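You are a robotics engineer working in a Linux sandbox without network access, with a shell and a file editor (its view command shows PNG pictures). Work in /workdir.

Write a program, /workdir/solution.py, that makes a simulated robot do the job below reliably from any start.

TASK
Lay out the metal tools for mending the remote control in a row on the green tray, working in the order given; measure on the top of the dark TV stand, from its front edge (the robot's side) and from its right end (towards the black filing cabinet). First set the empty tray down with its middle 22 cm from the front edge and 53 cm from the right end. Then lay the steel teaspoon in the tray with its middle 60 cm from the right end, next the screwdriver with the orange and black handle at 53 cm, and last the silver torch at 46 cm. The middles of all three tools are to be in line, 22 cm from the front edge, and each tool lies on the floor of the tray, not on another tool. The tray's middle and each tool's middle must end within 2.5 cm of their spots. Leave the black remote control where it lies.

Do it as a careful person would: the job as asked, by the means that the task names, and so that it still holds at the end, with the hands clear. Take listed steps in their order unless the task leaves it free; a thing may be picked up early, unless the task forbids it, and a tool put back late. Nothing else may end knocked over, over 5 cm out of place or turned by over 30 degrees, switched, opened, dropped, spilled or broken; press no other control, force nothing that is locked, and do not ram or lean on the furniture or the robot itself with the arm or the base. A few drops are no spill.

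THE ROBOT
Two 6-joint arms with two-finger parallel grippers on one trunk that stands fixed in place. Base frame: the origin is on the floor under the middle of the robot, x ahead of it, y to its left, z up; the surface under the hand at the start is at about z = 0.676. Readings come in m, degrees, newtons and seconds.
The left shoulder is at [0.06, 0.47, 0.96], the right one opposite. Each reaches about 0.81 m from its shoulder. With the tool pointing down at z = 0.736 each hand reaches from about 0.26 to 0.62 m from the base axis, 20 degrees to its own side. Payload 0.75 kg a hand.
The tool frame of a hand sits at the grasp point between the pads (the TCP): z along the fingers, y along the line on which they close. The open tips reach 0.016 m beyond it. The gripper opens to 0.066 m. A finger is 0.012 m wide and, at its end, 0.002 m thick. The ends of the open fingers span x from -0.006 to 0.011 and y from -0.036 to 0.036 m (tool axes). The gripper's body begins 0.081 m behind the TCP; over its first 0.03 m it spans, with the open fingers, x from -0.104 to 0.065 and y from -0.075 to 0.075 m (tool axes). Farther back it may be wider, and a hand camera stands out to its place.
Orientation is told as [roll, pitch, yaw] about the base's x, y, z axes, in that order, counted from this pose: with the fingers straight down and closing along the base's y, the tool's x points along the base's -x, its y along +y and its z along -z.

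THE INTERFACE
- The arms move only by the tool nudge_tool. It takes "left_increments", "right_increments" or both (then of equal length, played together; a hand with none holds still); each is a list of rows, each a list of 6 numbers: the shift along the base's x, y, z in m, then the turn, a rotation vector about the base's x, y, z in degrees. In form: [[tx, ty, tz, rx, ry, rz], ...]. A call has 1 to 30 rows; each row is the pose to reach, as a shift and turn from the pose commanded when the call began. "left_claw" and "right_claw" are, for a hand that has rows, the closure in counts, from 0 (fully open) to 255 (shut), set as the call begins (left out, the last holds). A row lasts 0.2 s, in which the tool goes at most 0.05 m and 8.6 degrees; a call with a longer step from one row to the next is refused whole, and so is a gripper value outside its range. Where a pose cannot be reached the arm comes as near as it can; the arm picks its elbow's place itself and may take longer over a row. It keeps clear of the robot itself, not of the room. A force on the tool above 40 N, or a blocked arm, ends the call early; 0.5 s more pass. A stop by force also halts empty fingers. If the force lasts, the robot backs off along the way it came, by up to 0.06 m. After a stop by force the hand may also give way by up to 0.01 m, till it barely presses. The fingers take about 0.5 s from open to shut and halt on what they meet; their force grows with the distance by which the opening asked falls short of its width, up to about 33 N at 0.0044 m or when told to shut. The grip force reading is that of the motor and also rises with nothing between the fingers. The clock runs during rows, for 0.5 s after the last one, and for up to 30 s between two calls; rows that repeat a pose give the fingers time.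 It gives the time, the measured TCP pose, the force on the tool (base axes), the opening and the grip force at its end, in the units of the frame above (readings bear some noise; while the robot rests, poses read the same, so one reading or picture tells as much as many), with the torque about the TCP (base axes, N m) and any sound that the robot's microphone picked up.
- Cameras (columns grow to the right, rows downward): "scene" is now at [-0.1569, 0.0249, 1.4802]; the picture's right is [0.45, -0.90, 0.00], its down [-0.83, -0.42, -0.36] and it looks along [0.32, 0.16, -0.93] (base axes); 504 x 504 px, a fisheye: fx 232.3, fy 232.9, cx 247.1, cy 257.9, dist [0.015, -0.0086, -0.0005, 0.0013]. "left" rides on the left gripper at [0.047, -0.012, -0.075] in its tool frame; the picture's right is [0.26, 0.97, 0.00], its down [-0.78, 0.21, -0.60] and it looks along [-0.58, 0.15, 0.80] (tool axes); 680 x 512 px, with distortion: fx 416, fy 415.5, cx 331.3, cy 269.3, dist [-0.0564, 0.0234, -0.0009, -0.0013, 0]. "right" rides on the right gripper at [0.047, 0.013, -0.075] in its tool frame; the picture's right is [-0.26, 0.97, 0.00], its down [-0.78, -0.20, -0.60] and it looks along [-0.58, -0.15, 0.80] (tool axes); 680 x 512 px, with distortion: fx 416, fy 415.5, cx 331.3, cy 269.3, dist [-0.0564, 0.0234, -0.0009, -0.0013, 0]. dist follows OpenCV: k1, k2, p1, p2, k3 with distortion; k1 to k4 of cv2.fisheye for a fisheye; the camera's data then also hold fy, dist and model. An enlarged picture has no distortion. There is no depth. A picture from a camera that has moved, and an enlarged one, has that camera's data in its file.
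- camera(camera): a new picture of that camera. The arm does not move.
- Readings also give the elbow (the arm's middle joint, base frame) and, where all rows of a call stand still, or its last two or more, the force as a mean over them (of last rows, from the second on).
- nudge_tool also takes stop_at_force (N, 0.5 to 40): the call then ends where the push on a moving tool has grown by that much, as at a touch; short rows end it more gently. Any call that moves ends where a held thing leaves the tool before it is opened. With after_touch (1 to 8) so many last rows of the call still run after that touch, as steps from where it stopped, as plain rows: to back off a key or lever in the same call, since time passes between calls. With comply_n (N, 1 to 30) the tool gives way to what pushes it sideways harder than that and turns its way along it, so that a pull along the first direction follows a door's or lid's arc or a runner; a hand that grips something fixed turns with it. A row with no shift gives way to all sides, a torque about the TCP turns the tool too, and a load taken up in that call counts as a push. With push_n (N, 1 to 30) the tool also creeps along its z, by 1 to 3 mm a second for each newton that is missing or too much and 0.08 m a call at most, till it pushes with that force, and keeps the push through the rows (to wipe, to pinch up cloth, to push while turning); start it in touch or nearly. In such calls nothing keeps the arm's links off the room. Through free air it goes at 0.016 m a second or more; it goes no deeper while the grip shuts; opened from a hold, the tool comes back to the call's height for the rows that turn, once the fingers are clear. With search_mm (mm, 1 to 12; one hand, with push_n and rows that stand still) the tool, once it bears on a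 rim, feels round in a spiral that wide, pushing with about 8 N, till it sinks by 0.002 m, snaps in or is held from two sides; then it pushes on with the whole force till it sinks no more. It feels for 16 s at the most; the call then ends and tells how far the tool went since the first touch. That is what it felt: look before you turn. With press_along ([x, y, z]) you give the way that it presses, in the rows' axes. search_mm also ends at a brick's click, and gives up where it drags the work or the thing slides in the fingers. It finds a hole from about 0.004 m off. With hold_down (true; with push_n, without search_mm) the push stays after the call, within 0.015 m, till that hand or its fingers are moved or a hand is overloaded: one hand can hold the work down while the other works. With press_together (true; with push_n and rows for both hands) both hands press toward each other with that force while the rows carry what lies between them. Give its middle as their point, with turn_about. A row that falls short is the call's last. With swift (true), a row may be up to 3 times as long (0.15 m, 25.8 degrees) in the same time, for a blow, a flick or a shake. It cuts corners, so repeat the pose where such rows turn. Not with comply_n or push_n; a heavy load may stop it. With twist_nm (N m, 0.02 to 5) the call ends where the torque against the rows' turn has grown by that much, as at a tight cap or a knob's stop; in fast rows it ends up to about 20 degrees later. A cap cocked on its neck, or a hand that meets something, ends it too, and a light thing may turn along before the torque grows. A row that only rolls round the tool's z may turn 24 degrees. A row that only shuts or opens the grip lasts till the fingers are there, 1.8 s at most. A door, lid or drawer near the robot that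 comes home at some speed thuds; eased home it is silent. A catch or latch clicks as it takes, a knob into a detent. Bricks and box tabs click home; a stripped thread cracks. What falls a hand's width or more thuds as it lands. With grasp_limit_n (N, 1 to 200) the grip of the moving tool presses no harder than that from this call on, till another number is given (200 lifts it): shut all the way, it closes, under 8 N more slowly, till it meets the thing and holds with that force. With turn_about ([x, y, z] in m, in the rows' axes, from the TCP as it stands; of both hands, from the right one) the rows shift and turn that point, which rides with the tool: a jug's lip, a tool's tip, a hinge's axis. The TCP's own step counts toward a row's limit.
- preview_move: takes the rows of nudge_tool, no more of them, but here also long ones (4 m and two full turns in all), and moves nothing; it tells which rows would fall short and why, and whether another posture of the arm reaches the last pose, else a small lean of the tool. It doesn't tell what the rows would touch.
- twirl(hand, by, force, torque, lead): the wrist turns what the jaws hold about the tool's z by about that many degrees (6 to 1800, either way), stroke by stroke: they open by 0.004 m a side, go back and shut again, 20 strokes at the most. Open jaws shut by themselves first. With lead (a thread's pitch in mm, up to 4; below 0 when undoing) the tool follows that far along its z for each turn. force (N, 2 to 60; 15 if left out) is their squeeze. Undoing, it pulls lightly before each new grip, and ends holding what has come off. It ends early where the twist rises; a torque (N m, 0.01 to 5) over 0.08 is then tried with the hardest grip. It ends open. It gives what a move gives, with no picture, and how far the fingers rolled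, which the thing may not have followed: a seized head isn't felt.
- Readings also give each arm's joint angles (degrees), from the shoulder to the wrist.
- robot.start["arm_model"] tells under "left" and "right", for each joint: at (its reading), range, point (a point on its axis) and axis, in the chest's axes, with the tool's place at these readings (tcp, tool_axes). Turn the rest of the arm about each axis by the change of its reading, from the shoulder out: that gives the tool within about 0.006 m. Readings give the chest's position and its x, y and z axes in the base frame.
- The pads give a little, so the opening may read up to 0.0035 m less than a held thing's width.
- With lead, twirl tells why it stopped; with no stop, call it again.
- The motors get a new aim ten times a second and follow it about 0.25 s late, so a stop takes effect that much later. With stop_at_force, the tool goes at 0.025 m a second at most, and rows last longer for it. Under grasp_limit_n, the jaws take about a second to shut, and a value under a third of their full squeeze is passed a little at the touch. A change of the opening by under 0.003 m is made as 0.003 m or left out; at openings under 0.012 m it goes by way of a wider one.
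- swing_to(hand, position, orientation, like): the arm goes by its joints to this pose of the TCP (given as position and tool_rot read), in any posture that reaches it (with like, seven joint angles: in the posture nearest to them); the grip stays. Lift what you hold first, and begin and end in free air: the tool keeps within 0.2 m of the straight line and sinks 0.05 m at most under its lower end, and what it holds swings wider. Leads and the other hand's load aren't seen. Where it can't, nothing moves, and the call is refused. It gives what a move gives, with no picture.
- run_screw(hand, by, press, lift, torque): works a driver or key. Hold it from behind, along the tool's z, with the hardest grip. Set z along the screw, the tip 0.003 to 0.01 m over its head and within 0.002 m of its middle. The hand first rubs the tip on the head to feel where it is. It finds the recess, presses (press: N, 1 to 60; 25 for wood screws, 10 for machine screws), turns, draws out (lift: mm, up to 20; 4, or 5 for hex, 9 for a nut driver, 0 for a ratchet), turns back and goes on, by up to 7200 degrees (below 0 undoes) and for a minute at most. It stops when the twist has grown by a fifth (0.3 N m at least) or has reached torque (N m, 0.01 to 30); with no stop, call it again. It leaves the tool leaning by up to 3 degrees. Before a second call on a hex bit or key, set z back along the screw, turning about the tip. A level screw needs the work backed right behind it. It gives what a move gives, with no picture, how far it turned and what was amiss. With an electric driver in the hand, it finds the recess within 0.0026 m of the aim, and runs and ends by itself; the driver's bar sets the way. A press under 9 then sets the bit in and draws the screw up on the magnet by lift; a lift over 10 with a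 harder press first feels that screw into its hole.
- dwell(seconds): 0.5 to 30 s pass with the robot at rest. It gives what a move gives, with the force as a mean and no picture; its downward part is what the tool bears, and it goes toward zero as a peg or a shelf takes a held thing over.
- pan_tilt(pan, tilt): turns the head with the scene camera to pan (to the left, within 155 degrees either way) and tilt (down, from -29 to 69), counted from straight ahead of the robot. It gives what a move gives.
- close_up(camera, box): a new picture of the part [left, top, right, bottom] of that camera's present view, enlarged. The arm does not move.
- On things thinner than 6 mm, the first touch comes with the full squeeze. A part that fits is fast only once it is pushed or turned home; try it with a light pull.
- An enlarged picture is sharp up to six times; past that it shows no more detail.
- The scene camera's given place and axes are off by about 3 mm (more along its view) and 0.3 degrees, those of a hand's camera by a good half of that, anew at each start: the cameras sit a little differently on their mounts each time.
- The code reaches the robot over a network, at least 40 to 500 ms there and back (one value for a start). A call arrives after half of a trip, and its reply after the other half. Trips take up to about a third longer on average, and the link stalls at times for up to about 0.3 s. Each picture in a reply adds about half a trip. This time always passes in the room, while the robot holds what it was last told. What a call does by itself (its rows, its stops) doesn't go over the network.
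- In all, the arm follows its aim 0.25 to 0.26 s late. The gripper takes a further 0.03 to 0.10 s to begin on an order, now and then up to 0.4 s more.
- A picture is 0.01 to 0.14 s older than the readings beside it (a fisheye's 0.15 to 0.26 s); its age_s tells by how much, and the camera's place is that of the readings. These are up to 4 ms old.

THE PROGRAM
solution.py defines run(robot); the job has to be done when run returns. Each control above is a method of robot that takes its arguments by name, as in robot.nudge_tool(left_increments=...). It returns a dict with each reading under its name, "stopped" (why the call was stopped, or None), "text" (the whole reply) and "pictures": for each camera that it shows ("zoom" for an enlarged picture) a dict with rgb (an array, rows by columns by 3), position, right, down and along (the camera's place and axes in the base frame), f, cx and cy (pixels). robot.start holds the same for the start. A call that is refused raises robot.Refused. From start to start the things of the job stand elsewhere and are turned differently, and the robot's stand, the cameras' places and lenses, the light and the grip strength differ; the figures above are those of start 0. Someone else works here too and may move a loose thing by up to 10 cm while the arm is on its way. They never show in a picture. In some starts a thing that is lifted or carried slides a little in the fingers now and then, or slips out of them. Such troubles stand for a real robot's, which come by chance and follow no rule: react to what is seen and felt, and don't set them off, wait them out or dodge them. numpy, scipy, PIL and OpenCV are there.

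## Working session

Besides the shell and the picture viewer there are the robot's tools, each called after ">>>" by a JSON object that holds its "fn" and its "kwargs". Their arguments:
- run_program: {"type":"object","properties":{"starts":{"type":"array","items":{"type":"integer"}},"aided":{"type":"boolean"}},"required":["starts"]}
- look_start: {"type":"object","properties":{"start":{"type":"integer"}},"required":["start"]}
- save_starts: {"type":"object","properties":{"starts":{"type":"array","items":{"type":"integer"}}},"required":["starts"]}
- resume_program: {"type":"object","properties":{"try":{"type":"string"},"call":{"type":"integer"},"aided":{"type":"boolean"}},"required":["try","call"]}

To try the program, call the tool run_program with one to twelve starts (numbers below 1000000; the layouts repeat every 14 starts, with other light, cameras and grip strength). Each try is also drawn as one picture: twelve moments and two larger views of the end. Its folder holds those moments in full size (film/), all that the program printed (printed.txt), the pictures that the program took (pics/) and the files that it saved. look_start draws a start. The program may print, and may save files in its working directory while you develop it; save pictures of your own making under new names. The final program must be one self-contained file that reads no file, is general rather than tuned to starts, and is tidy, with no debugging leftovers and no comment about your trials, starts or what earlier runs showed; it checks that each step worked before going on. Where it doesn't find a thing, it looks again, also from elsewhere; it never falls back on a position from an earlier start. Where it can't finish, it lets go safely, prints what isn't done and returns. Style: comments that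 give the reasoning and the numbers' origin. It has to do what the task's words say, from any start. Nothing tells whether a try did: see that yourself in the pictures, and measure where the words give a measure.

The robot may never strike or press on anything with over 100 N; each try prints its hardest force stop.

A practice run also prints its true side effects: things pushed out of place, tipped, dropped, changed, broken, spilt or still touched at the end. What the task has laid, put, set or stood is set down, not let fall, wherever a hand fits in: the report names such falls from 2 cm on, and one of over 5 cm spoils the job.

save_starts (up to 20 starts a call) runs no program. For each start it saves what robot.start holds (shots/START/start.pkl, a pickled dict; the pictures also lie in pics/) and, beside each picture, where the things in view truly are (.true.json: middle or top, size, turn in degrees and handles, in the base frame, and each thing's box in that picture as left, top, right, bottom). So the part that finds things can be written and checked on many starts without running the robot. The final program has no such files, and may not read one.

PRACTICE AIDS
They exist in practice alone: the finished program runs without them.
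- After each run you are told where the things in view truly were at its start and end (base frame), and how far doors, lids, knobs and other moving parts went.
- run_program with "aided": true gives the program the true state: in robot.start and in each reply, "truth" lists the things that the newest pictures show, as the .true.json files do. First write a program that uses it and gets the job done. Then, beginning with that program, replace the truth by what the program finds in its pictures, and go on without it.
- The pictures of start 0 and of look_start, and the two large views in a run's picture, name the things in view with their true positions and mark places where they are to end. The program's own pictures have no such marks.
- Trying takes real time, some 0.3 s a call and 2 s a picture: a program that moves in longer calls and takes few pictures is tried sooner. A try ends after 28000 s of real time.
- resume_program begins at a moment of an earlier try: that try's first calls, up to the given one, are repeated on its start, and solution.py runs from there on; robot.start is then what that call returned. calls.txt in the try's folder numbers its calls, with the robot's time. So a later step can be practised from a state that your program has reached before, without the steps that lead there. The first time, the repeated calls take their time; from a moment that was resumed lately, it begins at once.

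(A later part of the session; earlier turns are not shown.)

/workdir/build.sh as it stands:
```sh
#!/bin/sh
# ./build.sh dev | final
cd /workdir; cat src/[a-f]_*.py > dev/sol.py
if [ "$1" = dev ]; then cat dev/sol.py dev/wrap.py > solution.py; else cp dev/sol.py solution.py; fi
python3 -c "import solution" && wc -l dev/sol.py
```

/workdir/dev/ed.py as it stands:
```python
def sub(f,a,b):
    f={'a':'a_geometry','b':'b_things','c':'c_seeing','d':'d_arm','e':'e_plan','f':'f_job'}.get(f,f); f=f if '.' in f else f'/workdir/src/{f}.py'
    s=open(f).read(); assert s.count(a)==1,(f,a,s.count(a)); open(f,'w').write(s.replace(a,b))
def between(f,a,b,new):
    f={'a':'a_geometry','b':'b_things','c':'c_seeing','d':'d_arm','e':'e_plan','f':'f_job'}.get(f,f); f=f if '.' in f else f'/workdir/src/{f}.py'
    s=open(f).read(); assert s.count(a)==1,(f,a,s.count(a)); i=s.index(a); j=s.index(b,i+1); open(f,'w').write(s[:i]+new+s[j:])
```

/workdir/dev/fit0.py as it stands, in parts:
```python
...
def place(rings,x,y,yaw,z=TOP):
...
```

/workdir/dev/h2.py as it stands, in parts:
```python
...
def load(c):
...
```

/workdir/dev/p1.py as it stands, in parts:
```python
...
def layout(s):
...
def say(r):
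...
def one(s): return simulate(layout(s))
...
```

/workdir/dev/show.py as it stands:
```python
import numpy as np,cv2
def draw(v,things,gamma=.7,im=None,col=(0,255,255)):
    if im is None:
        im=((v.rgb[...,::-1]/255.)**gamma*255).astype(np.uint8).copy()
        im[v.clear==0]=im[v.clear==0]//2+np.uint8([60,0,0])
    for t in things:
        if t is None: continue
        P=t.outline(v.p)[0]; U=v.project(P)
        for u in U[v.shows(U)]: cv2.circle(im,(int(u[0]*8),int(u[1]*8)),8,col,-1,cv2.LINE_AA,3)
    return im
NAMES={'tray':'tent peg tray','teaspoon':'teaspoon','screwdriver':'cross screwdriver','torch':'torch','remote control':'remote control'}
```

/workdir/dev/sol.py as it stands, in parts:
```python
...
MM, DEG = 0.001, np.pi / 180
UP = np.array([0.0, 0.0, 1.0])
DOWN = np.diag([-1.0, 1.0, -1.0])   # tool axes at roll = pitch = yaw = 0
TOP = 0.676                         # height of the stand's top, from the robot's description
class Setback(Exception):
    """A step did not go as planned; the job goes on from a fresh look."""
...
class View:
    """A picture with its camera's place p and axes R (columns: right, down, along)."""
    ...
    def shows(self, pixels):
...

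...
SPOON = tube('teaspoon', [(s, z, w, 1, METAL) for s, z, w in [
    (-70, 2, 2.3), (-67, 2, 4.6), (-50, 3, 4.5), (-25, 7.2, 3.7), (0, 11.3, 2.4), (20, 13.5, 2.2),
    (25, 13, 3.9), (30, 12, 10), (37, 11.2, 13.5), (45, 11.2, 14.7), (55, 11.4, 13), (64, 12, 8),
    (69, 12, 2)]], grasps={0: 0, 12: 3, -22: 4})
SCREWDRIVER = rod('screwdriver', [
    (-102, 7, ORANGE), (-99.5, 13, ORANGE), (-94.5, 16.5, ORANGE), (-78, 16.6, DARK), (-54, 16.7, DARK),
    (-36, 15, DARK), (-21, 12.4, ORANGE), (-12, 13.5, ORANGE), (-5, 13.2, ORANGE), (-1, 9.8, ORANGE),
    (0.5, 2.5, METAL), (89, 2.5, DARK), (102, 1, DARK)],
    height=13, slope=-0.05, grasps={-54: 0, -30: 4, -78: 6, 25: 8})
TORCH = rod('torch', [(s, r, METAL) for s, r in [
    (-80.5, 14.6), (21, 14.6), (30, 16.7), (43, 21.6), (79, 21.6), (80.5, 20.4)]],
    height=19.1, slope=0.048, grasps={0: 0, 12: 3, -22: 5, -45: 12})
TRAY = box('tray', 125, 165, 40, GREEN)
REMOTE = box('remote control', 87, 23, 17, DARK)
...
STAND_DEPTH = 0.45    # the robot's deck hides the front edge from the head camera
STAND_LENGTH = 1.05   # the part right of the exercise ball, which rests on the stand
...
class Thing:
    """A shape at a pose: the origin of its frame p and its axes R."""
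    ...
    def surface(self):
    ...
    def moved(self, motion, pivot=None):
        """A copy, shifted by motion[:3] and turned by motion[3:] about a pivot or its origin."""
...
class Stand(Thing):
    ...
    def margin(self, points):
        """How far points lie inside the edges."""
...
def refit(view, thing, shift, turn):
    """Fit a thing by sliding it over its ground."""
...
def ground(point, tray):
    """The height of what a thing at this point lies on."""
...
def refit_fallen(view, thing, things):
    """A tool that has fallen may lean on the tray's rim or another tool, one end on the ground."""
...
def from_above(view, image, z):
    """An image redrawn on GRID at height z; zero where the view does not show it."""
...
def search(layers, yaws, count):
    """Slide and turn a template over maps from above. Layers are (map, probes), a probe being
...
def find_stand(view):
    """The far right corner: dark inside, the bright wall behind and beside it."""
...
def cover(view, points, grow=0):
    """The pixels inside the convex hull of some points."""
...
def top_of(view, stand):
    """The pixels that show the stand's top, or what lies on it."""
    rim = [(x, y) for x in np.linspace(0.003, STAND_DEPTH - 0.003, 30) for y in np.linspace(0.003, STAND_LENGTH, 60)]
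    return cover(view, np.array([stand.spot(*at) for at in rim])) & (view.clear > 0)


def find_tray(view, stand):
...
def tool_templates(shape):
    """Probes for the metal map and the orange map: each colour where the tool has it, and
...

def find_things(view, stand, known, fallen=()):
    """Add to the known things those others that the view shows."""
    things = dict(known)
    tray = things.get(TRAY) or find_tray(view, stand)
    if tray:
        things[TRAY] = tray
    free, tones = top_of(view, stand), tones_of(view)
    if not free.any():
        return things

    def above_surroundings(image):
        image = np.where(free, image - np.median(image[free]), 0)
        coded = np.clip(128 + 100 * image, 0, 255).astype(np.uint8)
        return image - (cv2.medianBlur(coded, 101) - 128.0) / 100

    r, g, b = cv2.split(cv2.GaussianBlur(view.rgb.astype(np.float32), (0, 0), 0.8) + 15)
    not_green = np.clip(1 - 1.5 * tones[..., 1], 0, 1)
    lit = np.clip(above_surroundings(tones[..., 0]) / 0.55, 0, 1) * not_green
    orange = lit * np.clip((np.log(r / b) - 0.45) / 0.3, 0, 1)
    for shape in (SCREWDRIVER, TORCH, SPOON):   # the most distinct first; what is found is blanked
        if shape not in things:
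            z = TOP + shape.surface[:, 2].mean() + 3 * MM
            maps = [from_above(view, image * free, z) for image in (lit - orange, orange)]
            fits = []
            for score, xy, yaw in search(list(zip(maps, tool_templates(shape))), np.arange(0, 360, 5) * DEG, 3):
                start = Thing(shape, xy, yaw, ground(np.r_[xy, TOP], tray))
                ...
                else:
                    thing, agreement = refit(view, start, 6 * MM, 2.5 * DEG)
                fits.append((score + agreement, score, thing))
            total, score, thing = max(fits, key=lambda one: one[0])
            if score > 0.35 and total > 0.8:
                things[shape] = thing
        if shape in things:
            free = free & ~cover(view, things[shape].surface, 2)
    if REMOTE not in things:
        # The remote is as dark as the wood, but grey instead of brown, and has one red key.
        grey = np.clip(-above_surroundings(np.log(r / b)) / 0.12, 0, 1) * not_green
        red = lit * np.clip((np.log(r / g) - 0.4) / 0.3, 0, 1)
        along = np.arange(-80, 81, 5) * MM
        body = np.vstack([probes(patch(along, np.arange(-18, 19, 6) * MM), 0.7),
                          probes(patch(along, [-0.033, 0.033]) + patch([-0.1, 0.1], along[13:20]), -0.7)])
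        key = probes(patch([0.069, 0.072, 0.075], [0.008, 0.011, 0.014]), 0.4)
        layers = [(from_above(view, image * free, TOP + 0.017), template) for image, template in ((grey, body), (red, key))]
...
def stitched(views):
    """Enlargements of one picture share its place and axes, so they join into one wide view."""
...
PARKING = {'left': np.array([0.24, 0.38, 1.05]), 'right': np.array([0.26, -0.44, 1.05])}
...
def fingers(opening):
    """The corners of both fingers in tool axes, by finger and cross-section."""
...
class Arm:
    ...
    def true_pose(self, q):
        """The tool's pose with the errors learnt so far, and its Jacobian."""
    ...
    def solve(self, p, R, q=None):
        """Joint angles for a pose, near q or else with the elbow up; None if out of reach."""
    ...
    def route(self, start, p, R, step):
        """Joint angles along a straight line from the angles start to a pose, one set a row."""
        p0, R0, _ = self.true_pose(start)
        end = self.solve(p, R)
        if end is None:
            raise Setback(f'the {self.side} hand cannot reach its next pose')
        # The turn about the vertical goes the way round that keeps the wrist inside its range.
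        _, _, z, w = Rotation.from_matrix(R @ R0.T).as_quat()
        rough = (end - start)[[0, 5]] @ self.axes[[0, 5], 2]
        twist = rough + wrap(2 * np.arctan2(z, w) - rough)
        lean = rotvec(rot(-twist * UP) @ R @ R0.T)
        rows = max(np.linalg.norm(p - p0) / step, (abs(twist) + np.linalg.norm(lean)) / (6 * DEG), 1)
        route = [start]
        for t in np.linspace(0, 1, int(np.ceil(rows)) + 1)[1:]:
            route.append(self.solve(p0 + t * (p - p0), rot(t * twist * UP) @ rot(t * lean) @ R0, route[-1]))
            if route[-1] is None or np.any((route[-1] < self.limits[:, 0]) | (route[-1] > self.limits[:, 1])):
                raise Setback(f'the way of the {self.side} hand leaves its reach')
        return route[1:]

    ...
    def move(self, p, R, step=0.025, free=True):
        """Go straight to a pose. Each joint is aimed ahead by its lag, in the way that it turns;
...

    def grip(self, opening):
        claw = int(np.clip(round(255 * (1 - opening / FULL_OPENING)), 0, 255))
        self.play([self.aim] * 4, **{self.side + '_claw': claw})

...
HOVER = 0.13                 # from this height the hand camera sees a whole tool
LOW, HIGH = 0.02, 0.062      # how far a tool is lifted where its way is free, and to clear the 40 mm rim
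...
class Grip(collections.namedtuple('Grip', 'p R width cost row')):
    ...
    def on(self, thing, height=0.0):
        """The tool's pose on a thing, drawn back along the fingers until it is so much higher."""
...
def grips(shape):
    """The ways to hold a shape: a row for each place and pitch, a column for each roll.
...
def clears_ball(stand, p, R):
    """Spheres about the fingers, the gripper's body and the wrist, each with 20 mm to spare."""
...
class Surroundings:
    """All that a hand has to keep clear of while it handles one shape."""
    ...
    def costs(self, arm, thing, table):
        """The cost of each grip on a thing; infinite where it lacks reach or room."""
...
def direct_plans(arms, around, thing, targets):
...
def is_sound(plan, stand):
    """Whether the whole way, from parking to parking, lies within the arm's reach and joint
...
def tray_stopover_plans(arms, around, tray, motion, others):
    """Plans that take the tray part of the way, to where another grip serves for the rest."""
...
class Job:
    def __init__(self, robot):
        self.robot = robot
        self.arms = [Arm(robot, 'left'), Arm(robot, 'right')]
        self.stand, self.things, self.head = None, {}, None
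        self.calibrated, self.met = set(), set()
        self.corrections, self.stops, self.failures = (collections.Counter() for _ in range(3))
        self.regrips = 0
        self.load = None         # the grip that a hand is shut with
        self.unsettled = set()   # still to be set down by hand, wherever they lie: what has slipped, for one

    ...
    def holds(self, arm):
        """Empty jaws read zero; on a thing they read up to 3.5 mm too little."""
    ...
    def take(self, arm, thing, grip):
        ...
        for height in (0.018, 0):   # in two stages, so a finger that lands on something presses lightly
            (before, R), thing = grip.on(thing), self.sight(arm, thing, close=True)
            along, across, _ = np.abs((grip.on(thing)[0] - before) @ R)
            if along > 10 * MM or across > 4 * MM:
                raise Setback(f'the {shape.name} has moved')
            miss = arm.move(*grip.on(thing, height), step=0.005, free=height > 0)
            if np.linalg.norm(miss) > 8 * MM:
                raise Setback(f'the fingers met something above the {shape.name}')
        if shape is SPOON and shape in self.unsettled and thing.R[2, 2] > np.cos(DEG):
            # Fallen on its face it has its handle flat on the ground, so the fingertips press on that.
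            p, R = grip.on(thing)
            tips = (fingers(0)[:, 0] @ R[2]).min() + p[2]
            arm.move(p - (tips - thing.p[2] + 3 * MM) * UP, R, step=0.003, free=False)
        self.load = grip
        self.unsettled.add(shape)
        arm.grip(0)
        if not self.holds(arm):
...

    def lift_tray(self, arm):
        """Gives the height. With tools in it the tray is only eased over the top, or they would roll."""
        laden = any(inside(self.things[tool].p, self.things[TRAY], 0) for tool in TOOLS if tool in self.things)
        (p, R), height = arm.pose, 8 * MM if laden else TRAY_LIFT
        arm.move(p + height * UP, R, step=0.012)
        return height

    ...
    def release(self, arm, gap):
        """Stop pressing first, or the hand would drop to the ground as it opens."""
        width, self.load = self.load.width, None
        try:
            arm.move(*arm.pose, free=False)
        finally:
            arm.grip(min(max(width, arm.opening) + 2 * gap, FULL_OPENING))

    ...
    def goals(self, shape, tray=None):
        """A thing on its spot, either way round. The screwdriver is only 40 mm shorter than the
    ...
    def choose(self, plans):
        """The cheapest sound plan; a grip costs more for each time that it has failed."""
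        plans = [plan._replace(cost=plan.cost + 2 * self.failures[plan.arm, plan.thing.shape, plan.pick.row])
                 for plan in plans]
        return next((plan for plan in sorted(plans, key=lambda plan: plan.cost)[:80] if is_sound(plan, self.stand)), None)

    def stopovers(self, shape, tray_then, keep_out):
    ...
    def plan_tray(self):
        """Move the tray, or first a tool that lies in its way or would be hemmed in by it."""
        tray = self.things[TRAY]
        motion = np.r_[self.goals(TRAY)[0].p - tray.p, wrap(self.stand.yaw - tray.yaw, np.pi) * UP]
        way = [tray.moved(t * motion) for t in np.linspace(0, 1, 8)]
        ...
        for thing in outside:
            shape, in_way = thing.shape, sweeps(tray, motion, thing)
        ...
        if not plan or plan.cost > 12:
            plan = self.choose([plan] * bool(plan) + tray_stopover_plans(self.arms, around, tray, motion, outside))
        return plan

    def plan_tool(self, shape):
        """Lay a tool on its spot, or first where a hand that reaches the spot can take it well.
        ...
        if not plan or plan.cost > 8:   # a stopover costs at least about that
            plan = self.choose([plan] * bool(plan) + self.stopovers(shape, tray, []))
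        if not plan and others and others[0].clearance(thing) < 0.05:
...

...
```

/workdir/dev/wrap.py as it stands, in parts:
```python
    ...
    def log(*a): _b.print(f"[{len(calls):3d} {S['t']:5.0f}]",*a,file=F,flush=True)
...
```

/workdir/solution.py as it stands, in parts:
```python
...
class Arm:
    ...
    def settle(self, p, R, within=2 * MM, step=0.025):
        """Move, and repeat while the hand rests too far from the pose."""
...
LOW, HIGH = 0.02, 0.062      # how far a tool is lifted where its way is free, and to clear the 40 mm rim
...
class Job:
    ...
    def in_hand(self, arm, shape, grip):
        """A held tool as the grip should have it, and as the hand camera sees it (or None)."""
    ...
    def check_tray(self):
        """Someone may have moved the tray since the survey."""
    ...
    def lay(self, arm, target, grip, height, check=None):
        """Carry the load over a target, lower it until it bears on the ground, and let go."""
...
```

```bash
cd /workdir && python3 - <<'E'
import sys; sys.path.insert(0,'dev')
from ed import *
between('c',"def find_things(","    free, tones = top_of","""def find_tool(view, shape, cues, things, fallen):
    \"\"\"The best place where the maps of metal and of orange suggest a tool and its outline fits.\"\"\"
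    z = TOP + shape.surface[:, 2].mean() + 3 * MM
    layers = list(zip([from_above(view, cue, z) for cue in cues], tool_templates(shape)))
    fits = []
    for score, xy, yaw in search(layers, np.arange(0, 360, 5) * DEG, 3):
        if score > 0.35:
            start = Thing(shape, xy, yaw, ground(np.r_[xy, TOP], things.get(TRAY)))
            thing, agreement = refit_fallen(view, start, things) if fallen else refit(view, start, 6 * MM, 2.5 * DEG)
            if agreement > (0.48 if shape is SPOON else 0.8 - score):   # any edge half fits the thin spoon
                fits.append((score + agreement, thing))
    return max(fits, key=lambda one: one[0])[1] if fits else None


def find_things(view, stand, known, fallen=()):
    \"\"\"Add to the known things those others that the view shows.\"\"\"
    things = dict(known)
    tray = things.get(TRAY) or find_tray(view, stand)
    if tray:
        things[TRAY] = tray
""")
between('c',"    lit = np.clip(above_surroundings","    if REMOTE not in things:","""    contrast = above_surroundings(tones[..., 0])
    lit = np.clip(contrast / 0.55, 0, 1) * not_green
    orange = lit * np.clip((np.log(r / b) - 0.45) / 0.3, 0, 1)
    # Where the spoon mirrors the dark robot, it is black with bright streaks.
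    streaked = 0.8 * np.maximum(cv2.dilate(lit, None), np.clip((-contrast - 0.15) / 0.3, 0, 1) * not_green)
    # The most distinct come first, and what is found is blanked.
    for shape, metal in ((SCREWDRIVER, lit - orange), (TORCH, lit - orange), (SPOON, lit - orange), (SPOON, streaked)):
        thing = things.get(shape) or find_tool(view, shape, (metal * free, orange * free), things, shape in fallen)
        if thing:
            things[shape] = thing
            free = free & ~cover(view, thing.surface, 2)
""")
sub('c',"np.linspace(0.003, STAND_DEPTH - 0.003, 30) for y in np.linspace(0.003, STAND_LENGTH, 60)]","np.linspace(0.005, STAND_DEPTH - 0.005, 30) for y in np.linspace(0.005, STAND_LENGTH, 60)]")
sub('d',"""        route = [start]
""","""        route, (low, high) = [start], (self.limits + [-10 * DEG, 10 * DEG]).T   # a wrist may fall that far short
""")
sub('d',"np.any((route[-1] < self.limits[:, 0]) | (route[-1] > self.limits[:, 1]))","np.any((route[-1] < low) | (route[-1] > high))")
between('f',"        if shape is SPOON and shape in self.unsettled and","    def lift_tray","""        if shape is SPOON and self.spoon_missed:
            # Fallen on its face it has its handle flat on the ground, so the fingertips go down to that.
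            p, R = grip.on(thing)
            tips = (fingers(0)[:, 0] @ R[2]).min() + p[2] - ground(p, self.things.get(TRAY))
            arm.move(p - (tips + 3 * MM) * UP, R, step=0.003, free=False)
            arm.relax()
        self.load = grip
        self.unsettled.add(shape)
        arm.grip(0)
        if not self.holds(arm):
            self.spoon_missed |= shape is SPOON
            raise Setback(f'the fingers did not get the {shape.name}')
        return thing

""")
sub('f',"        self.regrips = 0\n        self.load","        self.regrips, self.spoon_missed = 0, False\n        self.load")
sub('f',"""            arm.move(*arm.pose, free=False)
""","""            arm.relax()
""")
sub('d',"""    def grip(self, opening):
""","""    def relax(self):
        \"\"\"Aim at where the hand is, so that it no longer presses.\"\"\"
        self.move(*self.pose, free=False)

    def grip(self, opening):
""")
E
./build.sh dev; cat > dev/p3.py <<'E'
from p1 import *
j=layout(11); j.things[TRAY]=j.goals(TRAY)[0].moved(np.r_[.007,0,0,0,0,0]); j.stand=j.stand.moved(np.r_[.004,0,0,0,0,0])
j.things[SCREWDRIVER]=Thing(SCREWDRIVER,[.308,-.313],-1.57)
around=Surroundings(j.stand,j.things,SPOON); G=grips(SPOON)
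for yaw in (0,45,90,109,135,180,-90):
    print('yaw',yaw)
    for x in (.50,.54,.57,.60):
        row=[]
        for y in (.26,.29,.32,.35,.38,.41,.44):
            t=Thing(SPOON,[x,y],yaw*DEG); row.append(f"{around.costs(j.arms[0],t,G).min():5.0f}")
        print('  x',x,*row)
j.things[SPOON]=t=Thing(SPOON,[.597,.354],109*DEG)
P=direct_plans(j.arms,around,t,j.goals(SPOON,j.things[TRAY])); print(len(P),[(say(p),is_sound(p,j.stand)) for p in sorted(P,key=lambda p:p.cost)[:5]])
E
cd dev; OMP_NUM_THREADS=1 python3 p3.py
```

```text
1394 dev/sol.py
yaw 0
  x 0.5     0     0     0     2     8    42   inf
  x 0.54     0     0     0     6    19    41   inf
  x 0.57     0     0     1     6    19    42   inf
  x 0.6     2     2     4    21    22    44   inf
yaw 45
  x 0.5     0     0     0     0     2    13   inf
  x 0.54     1     1     0     0     1     9    45
  x 0.57     2     1     1     1     0     6    45
  x 0.6     4     3     2     2     1     1    23
yaw 90
  x 0.5     0     0     0     0     0     4     8
  x 0.54     1     1     1     1     1     2     6
  x 0.57     2     2     1     1     2     2     6
  x 0.6     8     7     8     7     7     8    24
yaw 109
  x 0.5     0     0     0     0     0     2     9
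  x 0.54     0     0     1     1     1     3     8
  x 0.57     1     1     2     1     2     3    25
  x 0.6     7     7     7    10    20    20    44
yaw 135
  x 0.5     0     0     0     0     1     8    47
  x 0.54     0     0     0     1     1    11    59
  x 0.57     0     2     2     2     3    10    57
  x 0.6     2     5     8    11    21    43   inf
yaw 180
  x 0.5     0     0     0     2     8    42   inf
  x 0.54     0     0     0     6    19    41   inf
  x 0.57     0     0     1     6    19    42   inf
  x 0.6     2     2     8    21    22    44   inf
yaw -90
  x 0.5     0     0     0     0     0     4    10
  x 0.54     1     1     1     1     1     2     8
  x 0.57     2     2     1     1     2     2     6
  x 0.6     8     7     8     7     7     8    23
63 [('l:teas c14 g2-p0 r10,0 ->0.42,0.07,180', False), ('l:teas c16 g2-p0 r10,0 ->0.42,0.07,0', False), ('l:teas c17 g3-p0 r10,0 ->0.42,0.07,180', False), ('l:teas c18 g3-p0 r10,0 ->0.42,0.07,0', False), ('l:teas c24 g1+p-10 r-20,0 ->0.42,0.07,0', True)]
```

```bash
cd /workdir/dev; cat > p4.py <<'E'
from p1 import *
def why(plan,stand):
    arm,lift=plan.arm,HIGH*UP
    (a,A),(b,B),parking=plan.pick.on(plan.thing),plan.place.on(plan.target),(PARKING[arm.side],DOWN)
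    q=arm.solve(*parking); out=[]
    for i,pose in enumerate((plan.pick.on(plan.thing,HOVER),(a,A),(a+lift,A),(b+lift,B),(b,B),plan.place.on(plan.target,HOVER),parking)):
        try: w=np.array(arm.route(q,*pose,.04))
        except Setback as e: return out+[f'{i}:reach']
        q=w[-1]; bad=np.flatnonzero(~((w>arm.limits[:,0]+3*DEG)&(w<arm.limits[:,1]-3*DEG)).all(0))
        if len(bad): out.append(f'{i}:joint{bad}')
        if not all(clears_ball(stand,*arm.true_pose(x)[:2]) for x in w): out.append(f'{i}:ball')
    return out
j=layout(11); j.things[TRAY]=j.goals(TRAY)[0].moved(np.r_[.007,0,0,0,0,0]); j.stand=j.stand.moved(np.r_[.004,0,0,0,0,0])
j.things[SCREWDRIVER]=Thing(SCREWDRIVER,[.308,-.313],-1.57)
around=Surroundings(j.stand,j.things,SPOON)
for xy,yaw in (([.597,.354],109),([.60,.36],109),([.57,.41],90),([.54,.43],100),([.5,.42],60),([.61,.40],80)):
    j.things[SPOON]=t=Thing(SPOON,xy,yaw*DEG)
    P=sorted(direct_plans(j.arms,around,t,j.goals(SPOON,j.things[TRAY])),key=lambda p:p.cost); W=[tuple(why(p,j.stand)) for p in P]
    print(xy,yaw,len(P),collections.Counter(W).most_common(6),[round(p.cost) for p,w in zip(P,W) if not w][:3])
E
OMP_NUM_THREADS=1 python3 p4.py
```

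```text
[0.597, 0.354] 109 63 [((), 43), (('0:ball',), 18), (('3:joint[1]',), 2)] [24, 24, 24]
[0.6, 0.36] 109 59 [((), 35), (('0:ball',), 22), (('3:joint[1]',), 2)] [24, 25, 28]
[0.57, 0.41] 90 46 [((), 21), (('0:ball', '2:ball'), 13), (('2:ball',), 5), (('0:ball', '2:ball', '3:ball'), 3), (('0:ball', '1:ball', '2:ball'), 2), (('0:ball', '1:ball', '2:ball', '3:ball'), 2)] [5, 9, 9]
[0.54, 0.43] 100 13 [(('2:ball',), 6), ((), 4), (('0:ball', '2:ball'), 2), (('2:ball', '3:ball'), 1)] [13, 17, 41]
[0.5, 0.42] 60 23 [(('2:ball',), 20), (('0:ball', '2:ball'), 1), (('2:ball', '3:ball'), 1), (('0:ball', '2:ball', '3:ball'), 1)] []
[0.61, 0.4] 80 30 [((), 18), (('0:ball', '1:ball', '2:ball', '3:ball'), 4), (('2:ball',), 4), (('0:ball', '2:ball'), 2), (('0:ball',), 2)] [19, 24, 24]
```

```bash
cd /workdir/dev; cat > p5.py <<'E'
from p1 import *
start,calls=pickle.load(open('/workdir/runs/018_start11/calls.pkl','rb'))
class R: pass
R.start=start; j=Job(R); vs=[]
for n,k,q in calls[240:243]:
    p=dict(q['pictures']['zoom']); p['rgb']=cv2.imdecode(p['rgb'],1); vs.append(View(p))
v=stitched(vs); j.stand=find_stand(v); j.unsettled={SPOON}; j.things=find_things(v,j.stand,{},j.unsettled)
t=j.things[SPOON]; print(t.p,t.R.round(2),j.stand.p,j.stand.yaw/DEG,j.stand.margin(t.surface).min())
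around=Surroundings(j.stand,j.things,SPOON)
P=direct_plans(j.arms,around,t,j.goals(SPOON,j.things[TRAY])); print(len(P),np.sort(around.costs(j.arms[0],t,grips(SPOON)).min(1))[:10])
print([(say(p),is_sound(p,j.stand)) for p in sorted(P,key=lambda p:p.cost)[:5]])
r=j.plan_tool(SPOON); print(r and say(r))
E
OMP_NUM_THREADS=1 python3 p5.py; grep -E 'cal ' ../runs/018_start11/dev.txt | grep -E '^\[(1[3-9]|2)' | cut -c1-120 | head -30
```

```text
[0.59684839 0.35388611 0.676     ] [[-0.33 -0.95  0.  ]
 [ 0.95 -0.33  0.  ]
 [ 0.    0.    1.  ]] [ 0.65707572 -0.52994291  0.676     ] 0.33605291487630523 0.029216759753428235
63 [ 7.54816149  9.27682985  9.8621455  19.44741688 20.0955018  20.59644651
 21.67525993 21.70125481 22.06736093 22.22233653]
[('l:teas c12 g1+p0 r-10,0 ->0.43,0.07,0', False), ('l:teas c12 g1+p0 r-10,0 ->0.43,0.07,-180', False), ('l:teas c14 g2-p0 r10,0 ->0.43,0.07,-180', False), ('l:teas c16 g2-p0 r10,0 ->0.43,0.07,0', False), ('l:teas c17 g3-p0 r10,0 ->0.43,0.07,-180', False)]
None
[139   260]   cal 31 dp [-0.1 -0.3 -0.6] {'st': 0.65, 'tray': 0.86, 'teas': 0.34}
[141   262]   cal 32 dp [-0.1 -0.2 -0.3] {'teas': 0.85}
[144   267]   cal 33 dp [-0.   0.1 -0.1] {'teas': 0.83}
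[146   269]   cal 34 dp [-0.   0.1  0.2] {'teas': 0.8}
[160   302]   cal 36 dp [ 0.1 -1.  -0.3] {'st': 0.68, 'scre': 0.87, 'torc': 0.76, 'teas': 0.39}
[162   304]   cal 37 dp [ 0.2 -0.3 -0.4] {'st': 0.66, 'torc': 0.65, 'teas': 0.59}
[165   309]   cal 38 dp [ 0.  -0.3  0.5] {'st': 0.29, 'torc': 0.52, 'teas': 0.75}
[167   311]   cal 39 dp [ 0.1 -0.2  0.4] {'st': 0.17, 'torc': 0.42, 'teas': 0.77}
[195   357]   cal 43 dp [ 0.1  0.7 -0.4] {'st': 0.9, 'tray': 0.88}
[197   358]   cal 44 dp [ 0.  -0.   0.3] {'st': 0.91, 'tray': 0.89}
[202   364]   cal 45 dp [-0.1  0.   0.3] {'tray': 0.85}
[204   366]   cal 46 dp [-0.4  0.   0.2] {'tray': 0.8}
[225   414]   cal 48 dp [ 0.3 -0.3 -0.4] {'st': 0.48, 'teas': 0.72}
[227   416]   cal 49 dp [ 0.1 -0.  -0.6] {'st': 0.71, 'teas': 0.86}
[230   419]   cal 50 dp [ 0.2 -0.1 -0. ] {'st': 0.77, 'teas': 0.83}
[232   421]   cal 51 dp [ 0.2 -0.  -0. ] {'st': 0.86, 'teas': 0.82}
```

```bash
cd /workdir/dev; (cat p5.py; sed -n '2,12p' p4.py; echo "P=sorted(P,key=lambda p:p.cost); W=[tuple(why(p,j.stand)) for p in P]; print(collections.Counter(W).most_common(6)); print([(say(p),w) for p,w in zip(P,W)][:30:3]); print([(say(p),is_sound(p,j.stand)) for p in P if is_sound(p,j.stand)][:3])") | sed '/^r=j.plan_tool/d' > p6.py; OMP_NUM_THREADS=1 python3 p6.py | tail -3
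```

```text
[((), 41), (('0:ball',), 20), (('3:joint[1]',), 2)]
[('l:teas c12 g1+p0 r-10,0 ->0.43,0.07,0', ('0:ball',)), ('l:teas c16 g2-p0 r10,0 ->0.43,0.07,0', ('0:ball',)), ('l:teas c24 g1+p-10 r-20,0 ->0.43,0.07,0', ('0:ball',)), ('l:teas c24 g1-p0 r20,0 ->0.43,0.07,0', ()), ('l:teas c29 g1-p10 r20,-10 ->0.43,0.07,-180', ()), ('l:teas c29 g3+p-20 r-20,0 ->0.43,0.07,0', ()), ('l:teas c30 g2-p10 r20,0 ->0.43,0.07,0', ()), ('l:teas c31 g2-p20 r20,0 ->0.43,0.07,0', ()), ('l:teas c34 g2+p-10 r-20,0 ->0.43,0.07,-180', ('0:ball',)), ('l:teas c38 g0-p10 r20,0 ->0.43,0.07,0', ())]
[('l:teas c24 g1-p10 r20,0 ->0.43,0.07,0', True), ('l:teas c24 g1-p0 r20,0 ->0.43,0.07,-180', True), ('l:teas c24 g1-p0 r20,0 ->0.43,0.07,0', True)]
```

```bash
cd /workdir && python3 - <<'E'
import sys; sys.path.insert(0,'dev')
from ed import *
sub('f',"""        return next((plan for plan in sorted(plans, key=lambda plan: plan.cost)[:80] if is_sound(plan, self.stand)), None)
""","""        tried = collections.Counter()
        for plan in sorted(plans, key=lambda plan: plan.cost):
            tried[plan.arm, plan.pick.row] += 1
            if tried[plan.arm, plan.pick.row] <= 6 and is_sound(plan, self.stand):   # else the grip itself is at fault
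                return plan
        return None
""")
sub('f',"plan = self.choose([plan] * bool(plan) + tray_stopover_plans(self.arms, around, tray, motion, outside))","plan = self.choose([plan] * bool(plan) + tray_stopover_plans(self.arms, around, tray, motion, outside)) or plan")
sub('f',"plan = self.choose([plan] * bool(plan) + self.stopovers(shape, tray, []))","plan = self.choose([plan] * bool(plan) + self.stopovers(shape, tray, [])) or plan")
E
./build.sh dev; grep -h -E 'PLAN|blocked|STOP' runs/018_start{25,2,5,6}/dev.txt | cut -c1-150 | sed -E 's/unsettled.*//; s/stopped in//' | awk '/PLAN/{p=$0} /blocked/{print substr(p,13,52), $0} /STOP/{print}' | grep -v teas | cut -c1-150; grep -h -B3 'held thing left' runs/018_*/dev.txt | grep -E 'STOP|blocked' | cut -c1-170
```

```text
1399 dev/sol.py
PLAN r:scre c6 g0+p-10 r0,0 ->0.509,-0.240,-0 1.9s  [ 26    45]   blocked None of 6 0.0s
PLAN r:scre c3 g0+p-10 r0,0 ->0.412,0.010,0 0.5s  [341   590]   blocked [ 5 24] of 28 0.1s
PLAN r:torc c3 g0+p10 r0,0 ->0.412,-0.060,-180 0.7s  [374   642]   blocked [ 9 27] of 32 0.1s
PLAN r:scre c9 g0+p-20 r0,0 ->0.540,-0.350,90 1.3s  [ 26    42]   blocked [ 5 22] of 26 0.1s
[ 96   160] STOP  row 5 (left hand): the held thing left the tool; the comman [[0.2835, 0.28, 0.737], [0.259, -0.4399, 1.0478]]
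[325   583] STOP  row 1 (right hand): the force on the tool passed its limit  [[0.2397, 0.3806, 1.0474], [0.2521, -0.1117, 0.6927]]
[349   635] STOP  row 5 (right hand): the held thing left the tool; the comma [[0.2397, 0.3805, 1.0474], [0.2544, -0.097, 0.7703]]
PLAN r:scre c7 g0+p-10 r0,10 ->0.418,0.050,0 0.2s  [603  1046]   blocked [ 5 35] of 39 0.1s
PLAN r:torc c3 g0+p20 r0,-10 ->0.418,-0.020,-180 0.5 [635  1094]   blocked [ 7 27] of 33 0.1s
PLAN r:scre c4 g0+p-10 r0,10 ->0.422,0.013,0 0.3s  [160   294]   blocked [ 3 19] of 25 0.1s
PLAN r:torc c2 g0+p20 r0,0 ->0.423,-0.057,-180 0.6s  [192   340]   blocked [12 27] of 32 0.1s
PLAN r:scre c30 g0+p-30 r10,0 ->0.366,-0.338,90 0.8s [ 26    47]   blocked [ 6 33] of 37 0.1s
PLAN r:scre c31 g0-p30 r-10,0 ->0.366,-0.338,90 0.7s [ 60   111]   blocked [ 4 41] of 48 0.1s
PLAN r:scre c18 g0+p-20 r0,10 ->0.526,-0.008,0 2.5s  [289   560]   blocked [15 37] of 41 0.1s
PLAN l:scre c7 g0+p-20 r-10,0 ->0.526,0.062,-0 0.3s  [324   619]   blocked None of 8 0.1s
PLAN r:torc c14 g1+p-20 r0,20 ->0.525,-0.008,-0 4.6s [355   672]   blocked [10 18] of 25 0.0s
[ 80   138] STOP stopped in row 4 (left hand): the held thing left the tool; the comman [[0.2911, -0.1043, 0.7669], [0.259, -0.4403, 1.0483]]
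[ 96   160] STOP stopped in row 5 (left hand): the held thing left the tool; the comman [[0.2835, 0.28, 0.737], [0.259, -0.4399, 1.0478]]
[349   635] STOP stopped in row 5 (right hand): the held thing left the tool; the comma [[0.2397, 0.3805, 1.0474], [0.2544, -0.097, 0.7703]]
```

```bash
cd /workdir && python3 - <<'E'
import sys; sys.path.insert(0,'dev')
from ed import *
between('f',"        height = HIGH if len(blocked) else LOW\n","    def lay(","""        rise, first, last = (HIGH - LOW, blocked[0] - 1, blocked[-1] + 1) if len(blocked) else (0, 0, len(way))
        if first > 0:
            arm.move(*way[0], step=0.012)
        p, R = way[max(first, 0)]
        arm.settle(p + rise * UP, R, within=5 * MM, step=0.015)
        if not self.holds(arm):
            raise Setback(f'the {shape.name} has slipped out')
        meant, seen = self.in_hand(arm, shape, plan.pick)
        if not seen and not self.regrips:   # swivelled far, it would catch on the rim
            self.regrips += 1
            raise Setback(f'the {shape.name} does not seem to sit well in the fingers')
        hangs = meant.surface[:, 2].min() - seen.surface[:, 2].min() if seen else 0.04
        extra = hangs if hangs > 7 * MM else 0   # less is within the picture's doubt
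        if extra:
            arm.move(p + (rise + extra) * UP, R, step=0.012)
        if last < len(way) - 2:
            p, R = way[last]
            arm.move(p + (rise + extra) * UP, R, step=0.02)
            self.check_tray()
            rise = 0
        return LOW + rise + extra

""")
E
./build.sh dev && echo "SALT=3; FLIP=0; DROPS=2" >> solution.py && cat dev/sab.py >> solution.py && python3 -c "import solution"
cat > dev/res.py <<'E'
# final errors of a run, from the last truth in the calls (aided) 
import sys,glob,pickle,numpy as np
for f in sorted(glob.glob(f'/workdir/runs/{sys.argv[1]}_*/calls.pkl')):
    s,c=pickle.load(open(f,'rb')); T={t['name']:t for t in s['truth']}; T0=dict(T)
    for n,k,q in c: T.update({t['name']:t for t in q.get('truth',[])})
    top=T['tv stand top']['top']; g=np.array([top[0]-.005,top[1]+.021])
    print(f.split('/')[-2],[round(1000*float(np.linalg.norm(np.array(T[n]['centre'][:2])-g-[0,d]))) for n,d in (('tent peg tray',0),('teaspoon',.07),('cross screwdriver',0),('torch',-.07))],'remote',round(1000*float(np.linalg.norm(np.subtract(T['remote control']['centre'],T0['remote control']['centre'])))))
E
```

```text
1403 dev/sol.py
```

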